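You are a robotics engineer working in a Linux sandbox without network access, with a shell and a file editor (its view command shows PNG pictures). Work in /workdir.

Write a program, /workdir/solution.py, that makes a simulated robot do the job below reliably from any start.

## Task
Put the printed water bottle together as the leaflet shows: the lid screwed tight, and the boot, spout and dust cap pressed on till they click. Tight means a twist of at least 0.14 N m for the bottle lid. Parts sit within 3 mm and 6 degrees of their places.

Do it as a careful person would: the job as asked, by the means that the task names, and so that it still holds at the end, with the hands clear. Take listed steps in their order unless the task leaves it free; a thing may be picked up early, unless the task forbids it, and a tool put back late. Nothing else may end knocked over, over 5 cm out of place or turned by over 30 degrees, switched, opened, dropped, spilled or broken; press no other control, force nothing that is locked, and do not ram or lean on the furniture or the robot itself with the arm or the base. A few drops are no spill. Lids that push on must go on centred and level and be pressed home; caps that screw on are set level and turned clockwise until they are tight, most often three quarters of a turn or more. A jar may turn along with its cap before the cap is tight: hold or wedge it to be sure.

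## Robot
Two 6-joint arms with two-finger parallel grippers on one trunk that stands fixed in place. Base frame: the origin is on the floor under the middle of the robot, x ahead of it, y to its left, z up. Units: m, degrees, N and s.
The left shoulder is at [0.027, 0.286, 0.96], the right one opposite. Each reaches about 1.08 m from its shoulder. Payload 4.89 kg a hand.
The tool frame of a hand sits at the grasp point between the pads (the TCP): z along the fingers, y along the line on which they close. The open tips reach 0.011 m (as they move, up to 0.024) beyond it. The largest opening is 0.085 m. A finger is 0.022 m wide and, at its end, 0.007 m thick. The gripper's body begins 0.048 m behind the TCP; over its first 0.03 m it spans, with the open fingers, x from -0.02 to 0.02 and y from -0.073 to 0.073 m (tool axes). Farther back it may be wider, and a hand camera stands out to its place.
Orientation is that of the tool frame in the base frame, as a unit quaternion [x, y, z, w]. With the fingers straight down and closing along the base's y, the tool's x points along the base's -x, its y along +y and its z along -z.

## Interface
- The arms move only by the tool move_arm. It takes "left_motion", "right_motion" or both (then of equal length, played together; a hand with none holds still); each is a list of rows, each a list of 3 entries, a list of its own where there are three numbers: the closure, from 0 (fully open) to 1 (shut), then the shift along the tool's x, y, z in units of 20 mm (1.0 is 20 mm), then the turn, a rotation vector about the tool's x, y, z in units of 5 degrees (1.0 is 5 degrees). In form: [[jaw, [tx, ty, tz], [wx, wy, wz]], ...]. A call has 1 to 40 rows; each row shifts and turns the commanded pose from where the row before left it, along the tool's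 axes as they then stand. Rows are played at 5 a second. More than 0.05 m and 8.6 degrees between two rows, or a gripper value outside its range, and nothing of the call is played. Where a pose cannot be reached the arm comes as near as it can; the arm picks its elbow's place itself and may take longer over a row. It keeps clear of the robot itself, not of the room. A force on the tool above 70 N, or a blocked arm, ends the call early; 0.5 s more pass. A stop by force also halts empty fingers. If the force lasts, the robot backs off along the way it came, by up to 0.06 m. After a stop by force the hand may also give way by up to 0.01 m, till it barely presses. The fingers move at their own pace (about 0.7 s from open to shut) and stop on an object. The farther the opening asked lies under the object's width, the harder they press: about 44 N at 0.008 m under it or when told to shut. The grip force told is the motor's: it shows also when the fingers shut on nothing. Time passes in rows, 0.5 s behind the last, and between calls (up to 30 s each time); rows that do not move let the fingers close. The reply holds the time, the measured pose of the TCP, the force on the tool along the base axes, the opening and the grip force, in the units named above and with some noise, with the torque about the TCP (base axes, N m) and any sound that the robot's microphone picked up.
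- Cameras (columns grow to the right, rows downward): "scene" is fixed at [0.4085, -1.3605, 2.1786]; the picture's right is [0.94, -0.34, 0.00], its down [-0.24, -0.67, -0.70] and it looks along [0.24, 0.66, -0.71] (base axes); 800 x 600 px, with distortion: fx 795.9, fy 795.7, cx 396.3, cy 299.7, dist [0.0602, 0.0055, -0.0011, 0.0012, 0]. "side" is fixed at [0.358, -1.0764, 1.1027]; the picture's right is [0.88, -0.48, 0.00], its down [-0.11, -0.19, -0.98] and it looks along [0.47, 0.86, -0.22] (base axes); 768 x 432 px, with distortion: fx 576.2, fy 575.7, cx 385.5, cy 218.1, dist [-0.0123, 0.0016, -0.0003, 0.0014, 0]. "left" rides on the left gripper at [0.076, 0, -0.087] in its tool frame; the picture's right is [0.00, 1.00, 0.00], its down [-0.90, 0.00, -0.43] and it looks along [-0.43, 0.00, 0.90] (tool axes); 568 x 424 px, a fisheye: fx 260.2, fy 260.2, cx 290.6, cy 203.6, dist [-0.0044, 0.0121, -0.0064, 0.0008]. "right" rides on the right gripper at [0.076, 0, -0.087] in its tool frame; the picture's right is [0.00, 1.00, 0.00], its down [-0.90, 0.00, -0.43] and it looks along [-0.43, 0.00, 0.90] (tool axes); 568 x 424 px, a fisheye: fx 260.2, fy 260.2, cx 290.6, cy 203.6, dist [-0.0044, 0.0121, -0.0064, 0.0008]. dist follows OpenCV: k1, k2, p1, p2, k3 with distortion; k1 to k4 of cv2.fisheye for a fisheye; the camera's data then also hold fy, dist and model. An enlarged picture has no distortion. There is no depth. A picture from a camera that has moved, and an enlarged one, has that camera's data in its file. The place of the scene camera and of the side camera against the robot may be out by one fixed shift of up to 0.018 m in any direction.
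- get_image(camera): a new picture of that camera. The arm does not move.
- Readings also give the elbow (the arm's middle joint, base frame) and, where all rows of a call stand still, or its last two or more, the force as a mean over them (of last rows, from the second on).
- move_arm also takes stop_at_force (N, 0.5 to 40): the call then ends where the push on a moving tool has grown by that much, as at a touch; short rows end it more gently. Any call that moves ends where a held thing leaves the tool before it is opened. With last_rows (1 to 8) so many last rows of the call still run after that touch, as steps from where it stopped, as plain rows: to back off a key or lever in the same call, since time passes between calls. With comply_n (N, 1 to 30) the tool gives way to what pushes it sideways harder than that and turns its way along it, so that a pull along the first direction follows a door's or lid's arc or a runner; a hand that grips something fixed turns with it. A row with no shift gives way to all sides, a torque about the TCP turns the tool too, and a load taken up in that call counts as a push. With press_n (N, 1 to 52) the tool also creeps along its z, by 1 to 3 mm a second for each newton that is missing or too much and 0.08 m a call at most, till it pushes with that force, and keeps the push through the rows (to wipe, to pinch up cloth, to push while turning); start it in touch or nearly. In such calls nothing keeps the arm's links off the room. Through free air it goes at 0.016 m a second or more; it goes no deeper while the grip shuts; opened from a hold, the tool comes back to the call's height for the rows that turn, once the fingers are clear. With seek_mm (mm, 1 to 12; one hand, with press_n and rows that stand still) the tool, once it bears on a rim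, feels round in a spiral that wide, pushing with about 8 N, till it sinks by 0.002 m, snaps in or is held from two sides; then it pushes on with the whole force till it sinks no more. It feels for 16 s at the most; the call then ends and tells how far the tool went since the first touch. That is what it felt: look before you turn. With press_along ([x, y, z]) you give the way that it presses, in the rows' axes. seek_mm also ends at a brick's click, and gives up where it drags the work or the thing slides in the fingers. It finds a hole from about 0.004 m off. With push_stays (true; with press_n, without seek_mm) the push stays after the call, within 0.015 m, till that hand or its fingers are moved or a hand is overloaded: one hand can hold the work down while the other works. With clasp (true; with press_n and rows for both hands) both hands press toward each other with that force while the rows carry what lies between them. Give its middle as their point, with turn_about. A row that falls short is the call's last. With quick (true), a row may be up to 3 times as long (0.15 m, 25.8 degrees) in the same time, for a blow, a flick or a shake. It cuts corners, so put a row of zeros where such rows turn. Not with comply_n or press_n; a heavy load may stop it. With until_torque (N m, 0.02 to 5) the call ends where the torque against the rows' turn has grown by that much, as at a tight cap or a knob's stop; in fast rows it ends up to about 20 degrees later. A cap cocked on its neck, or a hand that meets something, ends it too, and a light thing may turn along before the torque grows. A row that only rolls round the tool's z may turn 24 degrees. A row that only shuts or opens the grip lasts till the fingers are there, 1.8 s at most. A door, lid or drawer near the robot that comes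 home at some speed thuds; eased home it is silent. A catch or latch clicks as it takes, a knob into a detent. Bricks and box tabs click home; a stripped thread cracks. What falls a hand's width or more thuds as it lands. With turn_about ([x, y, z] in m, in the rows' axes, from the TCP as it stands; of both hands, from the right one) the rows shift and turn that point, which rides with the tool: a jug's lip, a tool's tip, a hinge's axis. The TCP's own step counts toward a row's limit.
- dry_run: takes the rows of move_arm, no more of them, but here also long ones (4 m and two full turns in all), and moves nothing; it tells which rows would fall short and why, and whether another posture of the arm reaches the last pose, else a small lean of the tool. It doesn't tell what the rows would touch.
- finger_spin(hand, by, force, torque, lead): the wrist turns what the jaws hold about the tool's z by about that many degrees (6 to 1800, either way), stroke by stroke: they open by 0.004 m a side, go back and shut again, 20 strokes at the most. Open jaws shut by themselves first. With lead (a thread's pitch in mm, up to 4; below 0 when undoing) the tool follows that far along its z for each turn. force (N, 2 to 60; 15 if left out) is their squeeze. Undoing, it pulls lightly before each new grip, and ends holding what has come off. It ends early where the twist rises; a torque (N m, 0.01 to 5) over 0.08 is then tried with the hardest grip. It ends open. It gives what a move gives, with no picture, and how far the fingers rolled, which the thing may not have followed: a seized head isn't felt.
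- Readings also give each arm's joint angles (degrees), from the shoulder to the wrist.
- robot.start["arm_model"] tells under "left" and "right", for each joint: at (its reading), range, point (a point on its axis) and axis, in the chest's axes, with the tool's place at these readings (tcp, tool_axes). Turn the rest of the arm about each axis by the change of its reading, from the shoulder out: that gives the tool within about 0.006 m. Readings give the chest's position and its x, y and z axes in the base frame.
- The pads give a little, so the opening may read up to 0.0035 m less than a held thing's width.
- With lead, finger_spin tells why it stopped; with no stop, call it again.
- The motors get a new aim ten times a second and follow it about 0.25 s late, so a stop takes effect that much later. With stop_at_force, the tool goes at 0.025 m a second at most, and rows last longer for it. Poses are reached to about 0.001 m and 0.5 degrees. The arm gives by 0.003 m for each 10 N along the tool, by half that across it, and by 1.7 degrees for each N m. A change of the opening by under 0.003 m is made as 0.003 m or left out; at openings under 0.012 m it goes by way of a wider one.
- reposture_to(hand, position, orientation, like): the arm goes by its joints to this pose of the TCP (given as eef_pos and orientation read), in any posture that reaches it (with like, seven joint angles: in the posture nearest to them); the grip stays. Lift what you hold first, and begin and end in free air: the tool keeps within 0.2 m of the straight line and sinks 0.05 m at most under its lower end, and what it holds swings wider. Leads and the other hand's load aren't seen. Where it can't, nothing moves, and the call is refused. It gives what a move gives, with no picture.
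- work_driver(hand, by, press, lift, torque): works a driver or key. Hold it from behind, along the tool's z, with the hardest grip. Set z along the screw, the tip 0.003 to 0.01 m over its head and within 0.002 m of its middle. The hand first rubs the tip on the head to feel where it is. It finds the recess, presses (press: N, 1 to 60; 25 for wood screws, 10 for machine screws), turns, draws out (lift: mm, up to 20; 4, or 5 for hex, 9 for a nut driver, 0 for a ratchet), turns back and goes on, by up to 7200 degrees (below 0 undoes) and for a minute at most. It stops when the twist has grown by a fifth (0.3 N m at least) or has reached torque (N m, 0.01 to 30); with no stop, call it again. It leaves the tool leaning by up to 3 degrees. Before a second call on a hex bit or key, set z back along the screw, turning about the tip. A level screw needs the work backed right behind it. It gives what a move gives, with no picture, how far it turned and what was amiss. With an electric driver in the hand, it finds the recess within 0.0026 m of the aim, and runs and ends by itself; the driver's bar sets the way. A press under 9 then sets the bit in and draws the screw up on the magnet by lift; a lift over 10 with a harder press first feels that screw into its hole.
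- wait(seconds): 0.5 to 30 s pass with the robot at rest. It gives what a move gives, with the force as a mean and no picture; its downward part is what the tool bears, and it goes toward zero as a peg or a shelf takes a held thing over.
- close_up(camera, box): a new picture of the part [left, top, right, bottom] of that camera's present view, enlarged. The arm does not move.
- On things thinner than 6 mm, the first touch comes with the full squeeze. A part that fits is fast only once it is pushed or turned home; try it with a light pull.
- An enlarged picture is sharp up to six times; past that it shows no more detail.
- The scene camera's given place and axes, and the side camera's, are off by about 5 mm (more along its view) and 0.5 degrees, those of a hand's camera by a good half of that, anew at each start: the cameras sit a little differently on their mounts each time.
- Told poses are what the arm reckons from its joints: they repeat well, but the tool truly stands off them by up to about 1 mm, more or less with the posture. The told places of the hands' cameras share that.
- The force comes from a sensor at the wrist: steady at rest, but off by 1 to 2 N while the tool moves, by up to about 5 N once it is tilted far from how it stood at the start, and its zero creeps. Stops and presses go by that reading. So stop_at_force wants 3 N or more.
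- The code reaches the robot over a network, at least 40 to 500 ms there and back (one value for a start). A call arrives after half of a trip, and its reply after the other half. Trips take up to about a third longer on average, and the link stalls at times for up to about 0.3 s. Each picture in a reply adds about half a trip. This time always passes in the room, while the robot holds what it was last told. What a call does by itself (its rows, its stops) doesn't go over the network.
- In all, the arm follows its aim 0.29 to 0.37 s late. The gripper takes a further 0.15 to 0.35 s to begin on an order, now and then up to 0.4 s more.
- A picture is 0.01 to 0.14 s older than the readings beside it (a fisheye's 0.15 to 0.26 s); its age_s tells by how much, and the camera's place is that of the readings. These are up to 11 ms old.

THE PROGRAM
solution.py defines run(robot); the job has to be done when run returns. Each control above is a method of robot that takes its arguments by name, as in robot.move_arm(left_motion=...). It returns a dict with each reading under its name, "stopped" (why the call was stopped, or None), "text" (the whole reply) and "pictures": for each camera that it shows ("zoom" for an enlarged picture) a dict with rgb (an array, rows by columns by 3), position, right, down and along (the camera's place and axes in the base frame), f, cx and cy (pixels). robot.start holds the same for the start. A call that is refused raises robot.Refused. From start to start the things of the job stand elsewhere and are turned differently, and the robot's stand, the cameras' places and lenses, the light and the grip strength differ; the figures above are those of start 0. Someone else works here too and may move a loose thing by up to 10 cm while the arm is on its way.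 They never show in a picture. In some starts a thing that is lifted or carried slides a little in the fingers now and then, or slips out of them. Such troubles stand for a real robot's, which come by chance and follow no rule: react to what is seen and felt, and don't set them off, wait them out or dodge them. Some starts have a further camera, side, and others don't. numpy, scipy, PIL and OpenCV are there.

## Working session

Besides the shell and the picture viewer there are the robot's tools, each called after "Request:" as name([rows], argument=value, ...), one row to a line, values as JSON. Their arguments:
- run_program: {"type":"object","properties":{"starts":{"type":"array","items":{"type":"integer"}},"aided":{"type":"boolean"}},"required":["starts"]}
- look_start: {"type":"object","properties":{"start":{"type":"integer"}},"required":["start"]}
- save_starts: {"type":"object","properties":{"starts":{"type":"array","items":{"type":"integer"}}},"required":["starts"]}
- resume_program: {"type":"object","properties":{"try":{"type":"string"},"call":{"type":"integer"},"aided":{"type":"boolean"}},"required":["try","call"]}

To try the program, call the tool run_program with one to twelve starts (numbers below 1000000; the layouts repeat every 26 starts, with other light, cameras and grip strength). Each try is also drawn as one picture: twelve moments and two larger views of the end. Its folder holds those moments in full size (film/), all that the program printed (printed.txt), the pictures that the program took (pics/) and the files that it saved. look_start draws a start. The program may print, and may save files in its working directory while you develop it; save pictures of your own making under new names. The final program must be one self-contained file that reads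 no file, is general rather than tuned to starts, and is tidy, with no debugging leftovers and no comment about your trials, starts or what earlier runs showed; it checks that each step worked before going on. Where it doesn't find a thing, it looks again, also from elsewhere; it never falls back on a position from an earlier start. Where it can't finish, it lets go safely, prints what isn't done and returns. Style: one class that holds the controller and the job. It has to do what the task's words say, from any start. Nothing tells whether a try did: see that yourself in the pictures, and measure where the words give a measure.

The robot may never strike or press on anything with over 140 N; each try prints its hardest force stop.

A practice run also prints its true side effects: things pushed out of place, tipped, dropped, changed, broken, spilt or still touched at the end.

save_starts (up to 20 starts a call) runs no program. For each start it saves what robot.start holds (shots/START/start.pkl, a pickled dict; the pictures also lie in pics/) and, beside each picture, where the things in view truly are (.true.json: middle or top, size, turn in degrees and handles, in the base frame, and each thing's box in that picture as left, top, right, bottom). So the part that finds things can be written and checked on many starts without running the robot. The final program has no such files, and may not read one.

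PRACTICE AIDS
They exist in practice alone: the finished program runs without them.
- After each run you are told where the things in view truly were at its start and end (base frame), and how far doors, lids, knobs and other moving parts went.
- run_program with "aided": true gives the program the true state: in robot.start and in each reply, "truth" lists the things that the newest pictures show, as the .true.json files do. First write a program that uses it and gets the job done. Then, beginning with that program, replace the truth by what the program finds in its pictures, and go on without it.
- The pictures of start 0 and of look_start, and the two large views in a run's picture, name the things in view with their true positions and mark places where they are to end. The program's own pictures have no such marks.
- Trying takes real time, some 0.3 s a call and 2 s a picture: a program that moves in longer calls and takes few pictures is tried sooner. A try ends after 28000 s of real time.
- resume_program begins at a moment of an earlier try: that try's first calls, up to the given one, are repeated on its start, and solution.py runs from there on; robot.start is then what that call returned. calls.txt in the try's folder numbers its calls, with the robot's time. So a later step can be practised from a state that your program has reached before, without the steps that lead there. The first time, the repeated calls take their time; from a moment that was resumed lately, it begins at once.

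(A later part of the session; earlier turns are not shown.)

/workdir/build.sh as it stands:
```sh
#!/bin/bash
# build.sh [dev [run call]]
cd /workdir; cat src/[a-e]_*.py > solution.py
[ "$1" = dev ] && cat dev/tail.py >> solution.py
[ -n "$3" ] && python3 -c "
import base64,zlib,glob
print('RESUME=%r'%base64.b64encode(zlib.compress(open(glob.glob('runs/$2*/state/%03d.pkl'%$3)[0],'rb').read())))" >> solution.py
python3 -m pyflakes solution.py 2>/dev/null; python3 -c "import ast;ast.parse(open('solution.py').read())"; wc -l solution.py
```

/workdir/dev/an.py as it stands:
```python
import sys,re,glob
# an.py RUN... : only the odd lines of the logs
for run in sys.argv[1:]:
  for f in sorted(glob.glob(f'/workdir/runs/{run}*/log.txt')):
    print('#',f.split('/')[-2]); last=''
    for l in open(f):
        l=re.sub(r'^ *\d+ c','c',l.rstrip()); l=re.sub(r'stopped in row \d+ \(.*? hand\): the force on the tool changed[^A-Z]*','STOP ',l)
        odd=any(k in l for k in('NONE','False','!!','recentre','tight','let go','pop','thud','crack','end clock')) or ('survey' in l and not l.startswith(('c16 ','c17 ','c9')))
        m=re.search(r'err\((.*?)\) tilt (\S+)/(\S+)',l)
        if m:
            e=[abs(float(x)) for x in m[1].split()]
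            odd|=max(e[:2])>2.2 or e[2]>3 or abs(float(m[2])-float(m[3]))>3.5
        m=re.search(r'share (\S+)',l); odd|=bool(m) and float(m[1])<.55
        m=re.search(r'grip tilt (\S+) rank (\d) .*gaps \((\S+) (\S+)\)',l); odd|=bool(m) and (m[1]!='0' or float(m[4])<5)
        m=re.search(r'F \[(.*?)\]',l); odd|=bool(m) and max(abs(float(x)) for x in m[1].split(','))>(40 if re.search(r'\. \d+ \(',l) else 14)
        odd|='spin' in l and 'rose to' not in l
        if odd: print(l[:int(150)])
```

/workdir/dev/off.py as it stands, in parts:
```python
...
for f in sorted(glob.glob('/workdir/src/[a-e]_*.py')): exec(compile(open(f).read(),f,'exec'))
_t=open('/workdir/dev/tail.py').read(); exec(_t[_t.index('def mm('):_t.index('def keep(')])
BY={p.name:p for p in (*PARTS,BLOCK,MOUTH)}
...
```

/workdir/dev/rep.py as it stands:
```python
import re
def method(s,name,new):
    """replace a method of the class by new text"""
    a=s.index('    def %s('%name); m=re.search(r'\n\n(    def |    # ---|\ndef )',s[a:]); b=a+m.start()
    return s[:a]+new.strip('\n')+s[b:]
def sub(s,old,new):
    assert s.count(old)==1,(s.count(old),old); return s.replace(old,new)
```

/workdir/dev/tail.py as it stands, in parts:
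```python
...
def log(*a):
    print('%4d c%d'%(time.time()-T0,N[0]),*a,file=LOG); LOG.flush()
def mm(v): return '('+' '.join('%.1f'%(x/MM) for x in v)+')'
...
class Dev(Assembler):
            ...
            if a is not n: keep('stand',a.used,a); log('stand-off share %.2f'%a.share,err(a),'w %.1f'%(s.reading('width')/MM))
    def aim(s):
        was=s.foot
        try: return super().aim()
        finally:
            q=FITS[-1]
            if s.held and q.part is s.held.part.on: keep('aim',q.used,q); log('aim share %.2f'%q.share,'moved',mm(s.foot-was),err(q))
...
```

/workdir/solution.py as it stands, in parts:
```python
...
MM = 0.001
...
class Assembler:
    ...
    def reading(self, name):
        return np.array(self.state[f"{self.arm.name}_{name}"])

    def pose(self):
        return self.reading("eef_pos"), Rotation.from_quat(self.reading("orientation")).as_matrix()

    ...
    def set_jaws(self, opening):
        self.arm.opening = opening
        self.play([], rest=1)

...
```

View /workdir/m1.png

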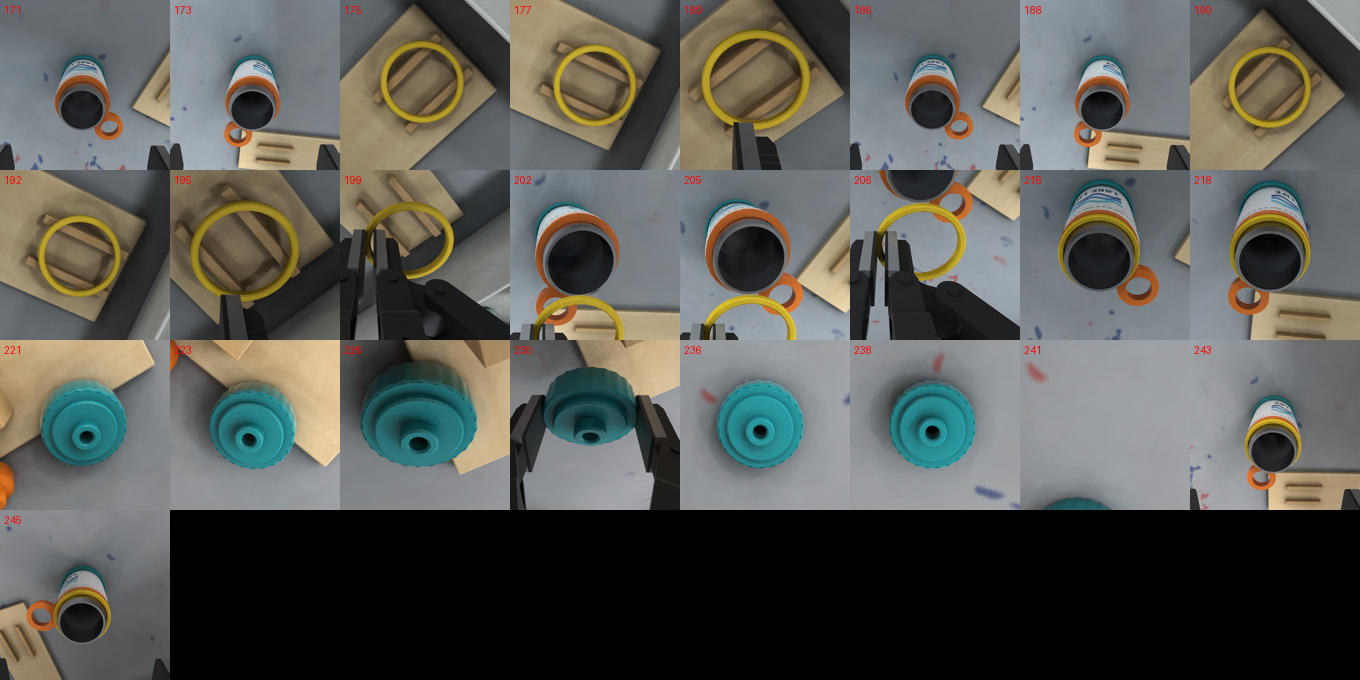

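```bash
cd /workdir && python3 - <<'E'
import sys; sys.path.insert(0,'/workdir/dev')
from rep import *
f='/workdir/dev/tail.py'; s=open(f).read()
s=sub(s,"    def aim(s):\n","    def set_jaws(s,o):\n        super().set_jaws(o)\n        if o<.015 or 0.04<o<.053: log('   jaws %.1f -> %.1f'%(o/MM,s.reading('width')/MM),mm(s.pose()[0]),s.reading('contact_force'))\n    def aim(s):\n")
open(f,'w').write(s)
E
./build.sh dev && echo "STOP=4" >> solution.py
```

```text
1538 solution.py
```

Request:
run_program(starts=[18], aided=true)

```text
start 18: the program ran to its end; ended at 407 s after 188 calls; force stops 0; side effects: none; picture: runs/053_start18/film.png
truly, at the start (base frame, m): bottle boot middle [0.861, -0.22, 0.75], turned 16.0 degrees; carry loop middle [0.86, 0.023, 0.76], turned -94.0 degrees; sealing ring middle [0.874, 0.212, 0.758], turned -94.0 degrees; drinking straw middle [0.867, -0.461, 0.815], turned -94.0 degrees; printed bottle middle [0.867, 0.124, 0.81], turned -94.0 degrees; bottle lid middle [0.919, -0.412, 0.76], turned -173.0 degrees; drinking spout middle [0.92, -0.487, 0.759], turned 9.0 degrees; dust cap middle [0.837, -0.575, 0.769], turned -81.0 degrees; small yellow t-shirt middle [0.747, 0.408, 0.775], its own corners (two of the hem, then the upper outer ends) [[0.669, 0.401, 0.745], [0.741, 0.411, 0.745], [0.797, 0.307, 0.745], [0.693, 0.483, 0.745]], the middle of its top edge [0.832, 0.383, 0.749], 21% lying open; bottle parts board middle [0.866, 0.11, 0.748], turned -94.0 degrees
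truly, at the end (base frame, m): bottle boot middle [0.727, -0.01, 0.75], turned 45.0 degrees; carry loop middle [0.739, -0.015, 0.848], turned -22.0 degrees; sealing ring middle [0.727, -0.01, 0.855], turned -157.0 degrees; drinking straw middle [0.867, -0.461, 0.815], turned -94.0 degrees; printed bottle middle [0.727, -0.01, 0.806], turned -140.0 degrees; bottle lid middle [0.919, -0.412, 0.76], turned -173.0 degrees; drinking spout middle [0.92, -0.487, 0.759], turned 9.0 degrees; dust cap middle [0.837, -0.575, 0.769], turned -81.0 degrees; small yellow t-shirt middle [0.747, 0.408, 0.775], its own corners (two of the hem, then the upper outer ends) [[0.669, 0.401, 0.745], [0.741, 0.411, 0.745], [0.797, 0.307, 0.745], [0.693, 0.483, 0.745]], the middle of its top edge [0.832, 0.383, 0.749], 21% lying open
Not done: lid, straw, spout, dust cap; dev stop.
```

```bash
cd /workdir && sed -n '/== sealing ring/,$p' runs/053_start18/log.txt | cut -c6-140 | head -40
```

```text
c159 == sealing ring clicks 1 (727.0 -11.3 740.2)
c163 look sealing ring left OK 2 (873.5 210.5 758.6) share 0.97 err(-0.5 -1.5 0.6) tilt 2.0/0 
c163 grip tilt 0 rank 0 tool 0 q6 7 gaps (9.1 19.4)
c168    jaws 0.0 -> 6.0 (874.5 186.5 780.6) [ 0.3 -0.5  0.8]
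c168 stand-off share 0.96 err(0.0 -0.3 -0.6) tilt 0.4/0 w 6.0
c170 held share 0.89 sunk -0.6 off grip (0.0 -0.5 -0.6) 0.0 deg w 6.0 err(0.4 -1.1 -0.7) tilt 0.3/0
c170 carry 26 rows  0.3s 35 35 35 35 45 55 78 105 130 140 147 155 155
c173 carry 24 rows  0.1s 145 145 145 150 150 150 150 150 155 155 155 155
c177 held share 0.94 sunk -0.7 off grip (-0.5 -0.5 -0.7) 0.1 deg w 6.0 err(0.2 -1.7 -0.1) tilt 0.1/0
c178 aim share 0.66 moved (0.1 0.5 0.0) err(0.1 -0.8 0.4) tilt 0.0/0
c180    .  (706.2 -20.9 892.3) F [0.0, 0.0, 1.5] w 6.0 stopped in row 6 (left hand): the force on the tool changed by as much as w 
c181    .  (706.2 -20.9 892.3) F [0.1, 0.1, 1.0] w 6.0 stopped in row 3 (left hand): the force on the tool changed by as much as w 
c181 lower True (-0.0 0.2 127.1)
c183 == sealing ring clicks 1 (727.1 -10.8 740.2)
c187 look sealing ring left OK 2 (726.8 -10.7 854.7) share 0.73 err(-0.2 -0.7 -0.3) tilt 1.0/0 vs seat (-0.3 0.2 -0.1)
c187 !! Not done: lid, straw, spout, dust cap; dev stop.
c188 end clock 407.1
```

```bash
cd /workdir && ./build.sh dev
```

```text
1538 solution.py
```

Request:
run_program(starts=[301,412,523,634,745,856,967,1078,1189,1300,1411,1522], aided=true)

```text
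start 301: the program did not end by itself; ended at 173 s after 84 calls; force stops 0; side effects: none; picture: runs/054_start301/film.png
truly, at the start (base frame, m): bottle boot middle [0.903, -0.092, 0.75], turned -19.0 degrees; carry loop middle [0.876, 0.107, 0.76], turned -81.0 degrees; sealing ring middle [0.848, 0.295, 0.758], turned -81.0 degrees; drinking straw middle [0.884, -0.386, 0.815], turned -90.0 degrees; printed bottle middle [0.861, 0.208, 0.81], turned -81.0 degrees; bottle lid middle [0.917, -0.294, 0.761], turned 37.0 degrees; drinking spout middle [0.81, -0.423, 0.752], turned 93.0 degrees; dust cap middle [0.833, -0.486, 0.768], turned 160.0 degrees; bottle parts board middle [0.863, 0.194, 0.748], turned -81.0 degrees; small yellow t-shirt middle [0.747, 0.508, 0.775], its own corners (two of the hem, then the upper outer ends) [[0.669, 0.501, 0.745], [0.741, 0.511, 0.745], [0.798, 0.407, 0.745], [0.693, 0.583, 0.745]], the middle of its top edge [0.832, 0.483, 0.749], 21% lying open; shirt tote middle [0.852, 0.495, 0.77], turned -90.0 degrees; small green t-shirt middle [0.956, 0.502, 0.776], its own corners (two of the hem, then the upper outer ends) [[0.938, 0.494, 0.765], [0.959, 0.488, 0.745], [0.975, 0.562, 0.745], [0.98, 0.398, 0.752]], the middle of its top edge [1.018, 0.498, 0.745], 20% lying open
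truly, at the end (base frame, m): bottle boot middle [0.747, -0.002, 0.75], turned -3.0 degrees; carry loop middle [0.876, 0.107, 0.76], turned -81.0 degrees; sealing ring middle [0.848, 0.295, 0.758], turned -81.0 degrees; drinking straw middle [0.884, -0.386, 0.815], turned -90.0 degrees; printed bottle middle [0.861, 0.208, 0.81], turned -81.0 degrees; bottle lid middle [0.917, -0.294, 0.761], turned 37.0 degrees; drinking spout middle [0.81, -0.423, 0.752], turned 93.0 degrees; dust cap middle [0.833, -0.486, 0.768], turned 160.0 degrees; small yellow t-shirt middle [0.747, 0.508, 0.775], its own corners (two of the hem, then the upper outer ends) [[0.669, 0.501, 0.745], [0.741, 0.511, 0.745], [0.798, 0.407, 0.745], [0.693, 0.583, 0.745]], the middle of its top edge [0.832, 0.483, 0.749], 21% lying open

start 412: the program did not end by itself; ended at 160 s after 75 calls; force stops 0; side effects: none; picture: runs/054_start412/film.png
truly, at the start (base frame, m): bottle boot middle [0.872, -0.091, 0.75], turned 5.0 degrees; carry loop middle [0.871, 0.104, 0.76], turned -85.0 degrees; sealing ring middle [0.854, 0.294, 0.758], turned -85.0 degrees; drinking straw middle [0.883, -0.377, 0.815], turned -90.0 degrees; printed bottle middle [0.862, 0.206, 0.81], turned -85.0 degrees; bottle lid middle [0.914, -0.321, 0.761], turned -77.0 degrees; drinking spout middle [0.849, -0.429, 0.763], turned -83.0 degrees; dust cap middle [0.851, -0.534, 0.767], turned -171.0 degrees; lid parts board middle [0.883, -0.401, 0.764], turned -90.0 degrees; bottle parts board middle [0.863, 0.192, 0.748], turned -85.0 degrees
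truly, at the end (base frame, m): bottle boot middle [0.747, -0.003, 0.75], turned 19.0 degrees; carry loop middle [0.871, 0.104, 0.76], turned -85.0 degrees; sealing ring middle [0.854, 0.294, 0.758], turned -85.0 degrees; drinking straw middle [0.883, -0.377, 0.815], turned -90.0 degrees; printed bottle middle [0.862, 0.206, 0.81], turned -85.0 degrees; bottle lid middle [0.914, -0.321, 0.761], turned -77.0 degrees; drinking spout middle [0.849, -0.429, 0.763], turned -83.0 degrees; dust cap middle [0.851, -0.534, 0.767], turned -171.0 degrees; bottle parts board middle [0.863, 0.192, 0.748], turned -85.0 degrees; lid parts board middle [0.883, -0.401, 0.764], turned -90.0 degrees

start 523: the program ran to its end; ended at 1154 s after 372 calls; force stops 0; side effects: none; picture: runs/054_start523/film.png
truly, at the start (base frame, m): bottle boot middle [0.866, -0.005, 0.75], turned 32.0 degrees; carry loop middle [0.887, 0.219, 0.76], turned -91.0 degrees; sealing ring middle [0.892, 0.409, 0.758], turned -91.0 degrees; drinking straw middle [0.863, -0.273, 0.815], turned -87.0 degrees; printed bottle middle [0.856, 0.333, 0.776], turned 19.0 degrees; bottle lid middle [0.897, -0.194, 0.761], turned 142.0 degrees; drinking spout middle [0.88, -0.32, 0.763], turned -47.0 degrees; dust cap middle [0.904, -0.395, 0.769], turned 48.0 degrees; bottle parts board middle [0.889, 0.307, 0.748], turned -91.0 degrees; lid parts board middle [0.864, -0.297, 0.764], turned -87.0 degrees
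truly, at the end (base frame, m): bottle boot middle [0.748, -0.003, 0.75], turned 36.0 degrees; carry loop middle [0.76, -0.005, 0.848], turned -9.0 degrees; sealing ring middle [0.748, -0.003, 0.854], turned -157.0 degrees; drinking straw middle [0.747, -0.003, 0.833], turned -25.0 degrees; printed bottle middle [0.748, -0.003, 0.806], turned 124.0 degrees; bottle lid middle [0.748, -0.003, 0.87], turned 124.0 degrees; drinking spout middle [0.748, -0.003, 0.893], turned 91.0 degrees; dust cap middle [0.748, -0.003, 0.895], turned 109.0 degrees; small yellow t-shirt middle [0.747, 0.608, 0.775], its own corners (two of the hem, then the upper outer ends) [[0.669, 0.601, 0.745], [0.741, 0.611, 0.745], [0.798, 0.507, 0.745], [0.693, 0.683, 0.745]], the middle of its top edge [0.832, 0.583, 0.749], 21% lying open
the carry loop slipped out of the fingers; trying again
The bottle is put together.

start 634: the program ran to its end; ended at 1076 s after 358 calls; force stops 0; side effects: none; picture: runs/054_start634/film.png
truly, at the start (base frame, m): bottle boot middle [0.901, -0.104, 0.75], turned 31.0 degrees; carry loop middle [0.84, 0.107, 0.76], turned -90.0 degrees; sealing ring middle [0.841, 0.297, 0.758], turned -90.0 degrees; drinking straw middle [0.864, -0.374, 0.815], turned -93.0 degrees; printed bottle middle [0.791, 0.214, 0.774], turned -90.0 degrees; bottle lid middle [0.864, -0.277, 0.761], turned -140.0 degrees; drinking spout middle [0.93, -0.452, 0.755], turned -69.0 degrees; dust cap middle [0.832, -0.53, 0.768], turned 58.0 degrees; bottle parts board middle [0.84, 0.195, 0.748], turned -90.0 degrees; small yellow t-shirt middle [0.746, 0.508, 0.775], its own corners (two of the hem, then the upper outer ends) [[0.669, 0.501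, 0.745], [0.741, 0.511, 0.745], [0.797, 0.407, 0.745], [0.692, 0.583, 0.745]], the middle of its top edge [0.831, 0.484, 0.749], 21% lying open; shirt tote middle [0.852, 0.495, 0.77], turned -90.0 degrees; lid parts board middle [0.863, -0.398, 0.764], turned -93.0 degrees; small green t-shirt middle [0.956, 0.503, 0.776], its own corners (two of the hem, then the upper outer ends) [[0.938, 0.494, 0.765], [0.959, 0.488, 0.745], [0.975, 0.563, 0.745], [0.98, 0.398, 0.752]], the middle of its top edge [1.018, 0.499, 0.745], 20% lying open
truly, at the end (base frame, m): bottle boot middle [0.747, -0.014, 0.75], turned 38.0 degrees; carry loop middle [0.759, -0.02, 0.848], turned -25.0 degrees; sealing ring middle [0.747, -0.014, 0.854], turned -158.0 degrees; drinking straw middle [0.747, -0.015, 0.833], turned -53.0 degrees; printed bottle middle [0.747, -0.014, 0.806], turned 97.0 degrees; bottle lid middle [0.747, -0.014, 0.87], turned 134.0 degrees; drinking spout middle [0.747, -0.014, 0.893], turned 6.0 degrees; dust cap middle [0.747, -0.014, 0.895], turned -14.0 degrees; small yellow t-shirt middle [0.746, 0.508, 0.775], its own corners (two of the hem, then the upper outer ends) [[0.669, 0.501, 0.745], [0.741, 0.511, 0.745], [0.797, 0.407, 0.745], [0.692, 0.583, 0.745]], the middle of its top edge [0.831, 0.484, 0.749], 21% lying open
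The bottle is put together.

start 745: the program ran to its end; ended at 1316 s after 423 calls; force stops 0; side effects: none; picture: runs/054_start745/film.png
truly, at the start (base frame, m): bottle boot middle [0.886, -0.066, 0.75], turned 3.0 degrees; carry loop middle [0.845, 0.121, 0.76], turned -84.0 degrees; sealing ring middle [0.826, 0.31, 0.758], turned -84.0 degrees; drinking straw middle [0.867, -0.376, 0.815], turned -94.0 degrees; printed bottle middle [0.822, 0.201, 0.776], turned -67.0 degrees; bottle lid middle [0.826, -0.261, 0.758], turned 45.0 degrees; drinking spout middle [0.797, -0.353, 0.752], turned -88.0 degrees; dust cap middle [0.871, -0.551, 0.766], turned -139.0 degrees; small yellow t-shirt middle [0.747, 0.508, 0.775], its own corners (two of the hem, then the upper outer ends) [[0.669, 0.501, 0.745], [0.741, 0.511, 0.745], [0.798, 0.407, 0.745], [0.693, 0.583, 0.745]], the middle of its top edge [0.832, 0.483, 0.749], 21% lying open; bottle parts board middle [0.836, 0.208, 0.748], turned -84.0 degrees; shirt tote middle [0.852, 0.495, 0.77], turned -90.0 degrees
truly, at the end (base frame, m): bottle boot middle [0.75, -0.003, 0.75], turned 34.0 degrees; carry loop middle [0.761, -0.008, 0.848], turned -24.0 degrees; sealing ring middle [0.75, -0.003, 0.855], turned -146.0 degrees; drinking straw middle [0.75, -0.003, 0.834], turned -30.0 degrees; printed bottle middle [0.75, -0.003, 0.806], turned -136.0 degrees; bottle lid middle [0.75, -0.003, 0.871], turned 116.0 degrees; drinking spout middle [0.75, -0.003, 0.893], turned 171.0 degrees; dust cap middle [0.75, -0.003, 0.895], turned 16.0 degrees; small yellow t-shirt middle [0.747, 0.508, 0.775], its own corners (two of the hem, then the upper outer ends) [[0.669,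 0.501, 0.745], [0.741, 0.511, 0.745], [0.798, 0.407, 0.745], [0.693, 0.583, 0.745]], the middle of its top edge [0.832, 0.483, 0.749], 21% lying open
the boot isn't where it was put; trying again
The bottle is put together.

start 856: the program ran to its end; ended at 1247 s after 409 calls; force stops 0; side effects: none; picture: runs/054_start856/film.png
truly, at the start (base frame, m): bottle boot middle [0.872, -0.036, 0.75], turned 8.0 degrees; carry loop middle [0.878, 0.216, 0.76], turned -89.0 degrees; sealing ring middle [0.876, 0.406, 0.758], turned -89.0 degrees; drinking straw middle [0.87, -0.279, 0.815], turned -87.0 degrees; printed bottle middle [0.877, 0.318, 0.81], turned -89.0 degrees; bottle lid middle [0.916, -0.179, 0.759], turned 39.0 degrees; drinking spout middle [0.938, -0.257, 0.753], turned -107.0 degrees; dust cap middle [0.861, -0.436, 0.769], turned 105.0 degrees; lid parts board middle [0.871, -0.303, 0.764], turned -87.0 degrees; small yellow t-shirt middle [0.747, 0.608, 0.775], its own corners (two of the hem, then the upper outer ends) [[0.669, 0.601, 0.745], [0.741, 0.611, 0.745], [0.798, 0.507, 0.745], [0.693, 0.683, 0.745]], the middle of its top edge [0.832, 0.583, 0.749], 21% lying open
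truly, at the end (base frame, m): bottle boot middle [0.742, -0.005, 0.75], turned 120.0 degrees; carry loop middle [0.753, -0.011, 0.848], turned -30.0 degrees; sealing ring middle [0.741, -0.005, 0.855], turned -160.0 degrees; drinking straw middle [0.742, -0.005, 0.834], turned -15.0 degrees; printed bottle middle [0.742, -0.005, 0.806], turned -159.0 degrees; bottle lid middle [0.742, -0.005, 0.871], turned -15.0 degrees; drinking spout middle [0.742, -0.005, 0.893], turned 10.0 degrees; dust cap middle [0.742, -0.005, 0.895], turned -173.0 degrees; small yellow t-shirt middle [0.747, 0.608, 0.775], its own corners (two of the hem, then the upper outer ends) [[0.669, 0.601, 0.745], [0.741, 0.611, 0.745], [0.798, 0.507, 0.745], [0.693, 0.683, 0.745]], the middle of its top edge [0.832, 0.583, 0.749], 21% lying open
there was no room for the fingers at the boot; trying again
there was no room for the fingers at the boot; trying again
the fingers met something at the boot; trying again
The bottle is put together.

start 967: the program ran to its end; ended at 1110 s after 357 calls; force stops 0; side effects: none; picture: runs/054_start967/film.png
truly, at the start (base frame, m): bottle boot middle [0.889, -0.087, 0.75], turned 0.0 degrees; carry loop middle [0.857, 0.109, 0.76], turned -84.0 degrees; sealing ring middle [0.837, 0.298, 0.758], turned -84.0 degrees; drinking straw middle [0.879, -0.382, 0.815], turned -91.0 degrees; printed bottle middle [0.846, 0.21, 0.81], turned -84.0 degrees; bottle lid middle [0.856, -0.277, 0.76], turned -144.0 degrees; drinking spout middle [0.843, -0.361, 0.763], turned 165.0 degrees; dust cap middle [0.824, -0.52, 0.767], turned 157.0 degrees; small yellow t-shirt middle [0.747, 0.508, 0.775], its own corners (two of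 the hem, then the upper outer ends) [[0.669, 0.501, 0.745], [0.741, 0.511, 0.745], [0.798, 0.407, 0.745], [0.693, 0.583, 0.745]], the middle of its top edge [0.832, 0.483, 0.749], 21% lying open; shirt tote middle [0.852, 0.495, 0.77], turned -90.0 degrees; lid parts board middle [0.878, -0.406, 0.764], turned -91.0 degrees; bottle parts board middle [0.848, 0.196, 0.748], turned -84.0 degrees; small green t-shirt middle [0.956, 0.502, 0.776], its own corners (two of the hem, then the upper outer ends) [[0.938, 0.494, 0.765], [0.959, 0.488, 0.745], [0.975, 0.562, 0.745], [0.98, 0.398, 0.752]], the middle of its top edge [1.018, 0.498, 0.745], 20% lying open
truly, at the end (base frame, m): bottle boot middle [0.753, -0.006, 0.75], turned 12.0 degrees; carry loop middle [0.765, -0.009, 0.848], turned -15.0 degrees; sealing ring middle [0.752, -0.006, 0.854], turned -132.0 degrees; drinking straw middle [0.753, -0.006, 0.833], turned -31.0 degrees; printed bottle middle [0.753, -0.006, 0.806], turned -135.0 degrees; bottle lid middle [0.753, -0.006, 0.87], turned -54.0 degrees; drinking spout middle [0.753, -0.006, 0.893], turned -105.0 degrees; dust cap middle [0.753, -0.006, 0.895], turned -145.0 degrees; small yellow t-shirt middle [0.747, 0.508, 0.775], its own corners (two of the hem, then the upper outer ends) [[0.669, 0.501, 0.745], [0.741, 0.511, 0.745], [0.798, 0.407, 0.745], [0.693, 0.583, 0.745]], the middle of its top edge [0.832, 0.483, 0.749], 21% lying open
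the fingers missed the boot; trying again
The bottle is put together.

start 1078: the simulator could not run this start; take another

start 1189: the simulator could not run this start; take another

start 1300: the program ran to its end; ended at 1125 s after 360 calls; force stops 0; side effects: none; picture: runs/054_start1300/film.png
truly, at the start (base frame, m): bottle boot middle [0.86, -0.106, 0.75], turned -6.0 degrees; carry loop middle [0.891, 0.109, 0.76], turned -83.0 degrees; sealing ring middle [0.869, 0.297, 0.758], turned -83.0 degrees; drinking straw middle [0.873, -0.38, 0.815], turned -88.0 degrees; printed bottle middle [0.879, 0.21, 0.81], turned -83.0 degrees; bottle lid middle [0.827, -0.263, 0.758], turned -111.0 degrees; drinking spout middle [0.903, -0.298, 0.763], turned 81.0 degrees; dust cap middle [0.927, -0.537, 0.766], turned -15.0 degrees; bottle parts board middle [0.881, 0.196, 0.748], turned -83.0 degrees
truly, at the end (base frame, m): bottle boot middle [0.755, -0.004, 0.75], turned 22.0 degrees; carry loop middle [0.768, -0.007, 0.848], turned -15.0 degrees; sealing ring middle [0.755, -0.004, 0.854], turned -133.0 degrees; drinking straw middle [0.755, -0.004, 0.833], turned -11.0 degrees; printed bottle middle [0.755, -0.004, 0.806], turned -133.0 degrees; bottle lid middle [0.755, -0.004, 0.87], turned -27.0 degrees; drinking spout middle [0.755, -0.004, 0.893], turned 165.0 degrees; dust cap middle [0.755, -0.004, 0.895], turned 97.0 degrees; small yellow t-shirt middle [0.747, 0.508, 0.775], its own corners (two of the hem, then the upper outer ends) [[0.669, 0.501, 0.745], [0.741, 0.511, 0.745], [0.798, 0.407, 0.745], [0.693, 0.583, 0.745]], the middle of its top edge [0.832, 0.483, 0.749], 21% lying open
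The bottle is put together.

start 1411: the program ran to its end; ended at 1085 s after 359 calls; force stops 0; side effects: none; picture: runs/054_start1411/film.png
truly, at the start (base frame, m): bottle boot middle [0.873, -0.143, 0.75], turned -11.0 degrees; carry loop middle [0.887, 0.069, 0.76], turned -86.0 degrees; sealing ring middle [0.873, 0.258, 0.758], turned -86.0 degrees; drinking straw middle [0.876, -0.447, 0.815], turned -94.0 degrees; printed bottle middle [0.879, 0.171, 0.81], turned -86.0 degrees; bottle lid middle [0.831, -0.346, 0.759], turned 65.0 degrees; drinking spout middle [0.899, -0.399, 0.763], turned -59.0 degrees; dust cap middle [0.833, -0.509, 0.769], turned 50.0 degrees; lid parts board middle [0.874, -0.471, 0.764], turned -94.0 degrees
truly, at the end (base frame, m): bottle boot middle [0.748, -0.003, 0.75], turned 10.0 degrees; carry loop middle [0.759, -0.009, 0.848], turned -24.0 degrees; sealing ring middle [0.747, -0.003, 0.855], turned -141.0 degrees; drinking straw middle [0.747, -0.002, 0.834], turned -14.0 degrees; printed bottle middle [0.748, -0.003, 0.806], turned -132.0 degrees; bottle lid middle [0.748, -0.003, 0.871], turned 108.0 degrees; drinking spout middle [0.748, -0.003, 0.893], turned -110.0 degrees; dust cap middle [0.748, -0.003, 0.895], turned 81.0 degrees; small yellow t-shirt middle [0.747, 0.458, 0.775], its own corners (two of the hem, then the upper outer ends) [[0.669, 0.451, 0.745], [0.741, 0.461, 0.745], [0.797, 0.357, 0.745], [0.693, 0.533, 0.745]], the middle of its top edge [0.832, 0.433, 0.749], 21% lying open
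the spout has been moved; trying again
The bottle is put together.

start 1522: the simulator could not run this start; take another
```

```bash
cd /workdir; for s in 301 412; do echo "# $s"; ls runs/054_start$s | tr '\n' ' '; echo; tail -4 runs/054_start$s/log.txt | cut -c1-150; tail -3 runs/054_start$s/calls.txt; cat runs/054_start$s/printed.txt | tail -5; ls -l --time-style=full-iso runs/054_start$s/pics | tail -2 | cut -c24-; ls -l --time-style=full-iso runs/054_start$s/{solution.py,log.txt,calls.txt,film.png} | cut -c24-; done; ls -d runs/054*; df -h /workdir /tmp | cat; free -g; du -sh runs; uptime
```

```text
# 301
calls.txt film film.png log.txt map016.png ov pics printed.txt solution.py state 
 100 c44 == bottle clicks 0 (747.7 -2.2 740.6)
 123 c60 calib right (-1.4 -0.3 5.3) [ 0.1   0.   -0.22] (747.4 -2.2 740.6) share 0.99 err(0.4 -0.2 0.5) tilt 0.0/0
 123 c60 == bottle clicks 0 (747.4 -2.2 740.6)
 346 c77 calib left (0.2 -0.3 1.9) [ 0.13 -0.08  0.14] (746.8 -3.3 740.6) share 0.96 err(-0.2 -1.3 0.5) tilt 0.0/0
82 169.5 s move_arm
83 169.8 s close_up
84 173.0 s move_arm
t    196 1970-01-01 00:00:00.000000000 +0000 104_zoom.json
t 440690 1970-01-01 00:00:00.000000000 +0000 104_zoom.png
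t    1622 1970-01-01 00:00:00.000000000 +0000 runs/054_start301/calls.txt
t 1466993 1970-01-01 00:00:00.000000000 +0000 runs/054_start301/film.png
t    1561 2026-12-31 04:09:58.467313662 +0000 runs/054_start301/log.txt
t   81008 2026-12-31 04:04:10.988880066 +0000 runs/054_start301/solution.py
# 412
calls.txt film film.png log.txt map016.png ov pics printed.txt solution.py state 
  98 c44 look boot right OK 2 (747.0 -2.3 749.8) share 0.99 err(-0.0 0.7 -0.2) tilt 0.2/0 vs seat (-1.1 -0.3 0.2)
  98 c44 == bottle clicks 0 (747.0 -2.3 739.7)
 121 c60 calib right (2.6 -1.6 0.3) [ 0.13 -0.21 -0.94] (746.9 -2.6 739.7) share 0.99 err(-0.1 0.4 -0.4) tilt 0.0/0
 121 c60 == bottle clicks 0 (746.9 -2.6 739.7)
73 157.6 s move_arm
74 159.6 s move_arm
75 160.1 s close_up
t    198 1970-01-01 00:00:00.000000000 +0000 096_zoom.json
t 298539 1970-01-01 00:00:00.000000000 +0000 096_zoom.png
t    1443 1970-01-01 00:00:00.000000000 +0000 runs/054_start412/calls.txt
t 1542167 1970-01-01 00:00:00.000000000 +0000 runs/054_start412/film.png
t    1441 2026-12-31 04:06:11.580848130 +0000 runs/054_start412/log.txt
t   81008 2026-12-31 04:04:08.920286906 +0000 runs/054_start412/solution.py
runs/054_start1078
runs/054_start1189
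runs/054_start1300
runs/054_start1411
runs/054_start1522
runs/054_start301
runs/054_start412
runs/054_start523
runs/054_start634
runs/054_start745
runs/054_start856
runs/054_start967
Filesystem      Size  Used Avail Use% Mounted on
/dev/vda        252G  6.2G   76G   8% /
/dev/vda        252G  6.2G   76G   8% /
               total        used        free      shared  buff/cache   available
Mem:               3           0           3           0           0           3
Swap:              0           0           0
4.6G	runs
 04:52:39 up 21:09,  0 users,  load average: 0.00, 0.26, 2.99
```

```bash
cd /workdir && for s in 523 634 745 856 967 1300 1411; do echo "$s $(tail -1 runs/054_start$s/log.txt) $(stat -c %y runs/054_start$s/log.txt | cut -c12-19)"; done; tail -qn1 runs/045_start{2,3,5}/log.txt; ps aux --sort=-%cpu | head -5 | cut -c1-160
```

```text
523 2284 c372 end clock 1153.6 04:43:06
634 2209 c358 end clock 1075.9 04:41:27
745 2414 c423 end clock 1316.0 04:44:46
856 2363 c409 end clock 1247.3 04:43:35
967 2189 c357 end clock 1109.5 04:40:42
1300 2282 c360 end clock 1125.0 04:42:57
1411 2178 c359 end clock 1084.9 04:41:19
1328 c376 end clock 882.1
1220 c355 end clock 794.5
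1192 c351 end clock 788.0
USER       PID %CPU %MEM    VSZ   RSS TTY      STAT START   TIME COMMAND
root     15523  0.6  0.0      0     0 ?        I    04:23   0:11 [kdamond.0]
root         1  0.3  0.3  66292 14032 ?        S<Ll Dec30   4:24 /process_api --firecracker-init --addr 0.0.0.0:2024 --max-ws-buffer-size 32768 --block-local-co
root     14511  0.2  0.0      0     0 ?        I    04:37   0:02 [kworker/0:2-events]
```

```bash
cd /workdir && python3 dev/an.py 054_start856 054_start745 054_start967 | cut -c1-150 | head -50; echo; sed -n 1,30p runs/054_start856/log.txt | cut -c6-140
```

```text
# 054_start856
c21 look boot right OK 2 (871.9 -35.8 741.3) share 0.99 err(-0.1 0.2 -8.7) tilt 0.3/0
c30 look boot right OK 2 (871.9 -35.5 741.2) share 0.99 err(-0.1 0.5 -8.8) tilt 0.2/0
c30 !! there was no room for the fingers at the boot; trying again
c34 look boot right OK 2 (871.5 -35.7 741.3) share 0.99 err(-0.5 0.3 -8.7) tilt 0.2/0
c34 !! there was no room for the fingers at the boot; trying again
c38 look boot right OK 2 (871.8 -35.6 741.7) share 0.99 err(-0.2 0.4 -8.3) tilt 0.1/0
c43 stand-off share 0.96 err(4.4 -2.1 -8.4) tilt 0.2/0 w 28.5
c43 !! the fingers met something at the boot; trying again
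c48 look boot left OK 2 (872.2 -36.7 743.6) share 0.99 err(0.2 -0.7 -6.4) tilt 0.1/0
c53 stand-off share 0.96 err(3.8 -4.7 -6.4) tilt 0.2/0 w 3.5
c64 look boot right OK 2 (744.7 -6.8 741.6) share 0.99 err(0.7 0.2 -8.4) tilt 0.1/0 vs seat (-3.3 -4.8 -7.8)
c112 survey bottle 0.78/0.20/0.19/0.16; loop 0.75/0.40; ring 0.83/0.30; lid 0.85; straw 0.72; spout 0.94; cap 0.81/0.76;
c215 grip tilt -15 rank 0 tool 8 q6 25 gaps (7.2 15.5)
c225 let go lean 0 drop -0.9
c238 held share 0.52 sunk -0.5 off grip (0.2 0.0 -0.5) 0.1 deg w 54.8 err(0.1 -0.2 -1.1) tilt 0.2/0
c314 grip tilt -90 rank 1 tool 0 q6 18 gaps (1.8 6.9)
c324 let go lean 90 drop -1.5
c330 grip tilt 45 rank 0 tool 45 q6 18 gaps (1.5 40.3)
c335 stand-off share 0.90 err(2.5 -2.0 -0.9) tilt 89.9/90 w 16.5
c340 let go lean 0 drop 4.3
c408 !! The bottle is put together.
c409 end clock 1247.3
# 054_start745
c60 calib right (-0.6 0.2 -0.1) [-0.05 -0.06 -0.  ] (757.0 1.6 739.9) share 0.00 err(51.0 -76.4 -0.2) tilt 0.0/0
c60 !! the boot isn't where it was put; trying again
c65 look bottle left OK 2 (821.6 201.0 779.8) share 0.86 err(-0.4 -0.0 3.8) tilt 89.7/90
c69 look boot left NONE 2 (753.5 -8.8 749.9) share 0.00 err(47.5 -86.8 -0.1) tilt 0.0/0 vs seat (5.3 -7.2 0.1)
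c74 look boot left OK 2 (706.1 77.6 754.0) share 0.99 err(0.1 -0.4 4.0) tilt 0.3/0
c78 look boot left OK 2 (706.0 77.7 754.2) share 0.99 err(-0.0 -0.3 4.2) tilt 0.3/0
c83 stand-off share 0.96 err(0.6 0.4 4.1) tilt 0.3/0 w 3.7
c92 look boot left OK 2 (749.5 -1.1 754.1) share 0.99 err(0.5 -0.1 4.1) tilt 0.2/0 vs seat (1.2 0.6 4.3)
c140 survey bottle 0.79/0.25/0.15; loop 0.74; ring 0.73/0.34; lid 0.89; straw 0.70; spout 0.80; cap 0.85/0.33;
c150 grip tilt 60 rank 2 tool 42 q6 22 gaps (3.1 24.0)
c161 let go lean 0 drop -0.8
c345 grip tilt 75 rank 0 tool 35 q6 6 gaps (5.1 31.7)
c355 let go lean 12 drop 2.2
c422 !! The bottle is put together.
c423 end clock 1316.0
# 054_start967
c21 look boot right OK 2 (888.6 -86.3 753.5) share 0.98 err(-0.4 0.7 3.5) tilt 0.2/0
c30 look boot right OK 2 (888.6 -86.6 753.6) share 0.98 err(-0.4 0.4 3.6) tilt 0.1/0
c37 stand-off share 0.94 err(-32.4 84.8 3.5) tilt 0.1/0 w 28.1
c37 !! the fingers missed the boot; trying again
c41 look boot right NONE 2 (878.3 -85.3 757.0) share 0.00 err(-37.7 83.7 7.0) tilt 0.0/0
c46 look boot right OK 2 (915.3 -169.3 753.5) share 0.98 err(-0.7 -0.3 3.5) tilt 0.2/0
c51 stand-off share 0.96 err(-6.2 1.4 3.4) tilt 0.2/0 w 3.6
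c60 look boot right OK 2 (748.3 -2.2 753.4) share 0.99 err(-0.7 -0.2 3.4) tilt 0.2/0 vs seat (0.4 -0.3 3.6)
c108 survey bottle 0.29; loop 0.73; ring 0.93/0.26; lid 0.64; straw 0.70; spout 0.95; cap 0.69;
c117 recentre

c0 == boot clicks 0 
c16 survey boot 0.65; bottle 0.82/0.33/0.27; loop 0.68/0.42; ring 0.85/0.27; lid 0.70; straw 0.75/0.19; spout 0.77; cap 0.80/0.62;
c21 look boot right OK 2 (871.9 -35.8 741.3) share 0.99 err(-0.1 0.2 -8.7) tilt 0.3/0 
c24    .  (747.7 -0.8 763.6) F [0.1, -0.2, 0.9] w 0.0 stopped in row 7 (right hand): the force on the tool changed by as much as  
c25    .  (747.7 -0.8 763.6) F [0.1, 0.1, 1.2] w 0.0 stopped in row 3 (right hand): the force on the tool changed by as much as  
c26 == boot clicks 0 (748.0 -2.0 739.5)
c30 look boot right OK 2 (871.9 -35.5 741.2) share 0.99 err(-0.1 0.5 -8.8) tilt 0.2/0 
c30 !! there was no room for the fingers at the boot; trying again
c30 == boot clicks 0 (748.0 -2.0 739.5)
c34 look boot right OK 2 (871.5 -35.7 741.3) share 0.99 err(-0.5 0.3 -8.7) tilt 0.2/0 
c34 !! there was no room for the fingers at the boot; trying again
c34 == boot clicks 0 (748.0 -2.0 739.5)
c38 look boot right OK 2 (871.8 -35.6 741.7) share 0.99 err(-0.2 0.4 -8.3) tilt 0.1/0 
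c38 grip tilt 0 rank 0 tool 0 q6 -11 gaps (0.6 73.3)
c42    .  (856.8 -10.4 767.3) F [0.2, -0.3, 0.9] w 28.5 stopped in row 11 (right hand): the force on the tool changed by as much as 
c43 stand-off share 0.96 err(4.4 -2.1 -8.4) tilt 0.2/0 w 28.5
c43 !! the fingers met something at the boot; trying again
c43 == boot clicks 0 (748.0 -2.0 739.5)
c48 look boot left OK 2 (872.2 -36.7 743.6) share 0.99 err(0.2 -0.7 -6.4) tilt 0.1/0 
c48 grip tilt 0 rank 0 tool 0 q6 -130 gaps (2.6 83.4)
c52    .  (857.5 -11.4 767.2) F [-0.6, -0.2, 0.4] w 28.5 stopped in row 12 (left hand): the force on the tool changed by as much as  
c53    jaws 0.0 -> 3.5 (857.7 -11.8 768.4) [ 0.2 -1.3  2.3]
c53 stand-off share 0.96 err(3.8 -4.7 -6.4) tilt 0.2/0 w 3.5
c54 put_down
c54 carry 46 rows  0.3s 25 25 25 25 26 26 26 26 26 26 26 26 25 25 25 25
c57    .  (732.1 -27.4 768.1) F [-0.6, -1.0, 1.0] w 3.5 stopped in row 10 (left hand): the force on the tool changed by as much as  
c59 == boot clicks 0 (748.0 -2.0 739.5)
c64 look boot right OK 2 (744.7 -6.8 741.6) share 0.99 err(0.7 0.2 -8.4) tilt 0.1/0 vs seat (-3.3 -4.8 -7.8)
c64 == bottle clicks 0 (744.7 -6.8 739.5)
c80 calib right (3.0 3.4 -7.9) [-0.21 -0.07 -0.26] (744.4 -6.9 739.5) share 0.99 err(0.4 0.1 -0.6) tilt 0.0/0
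```

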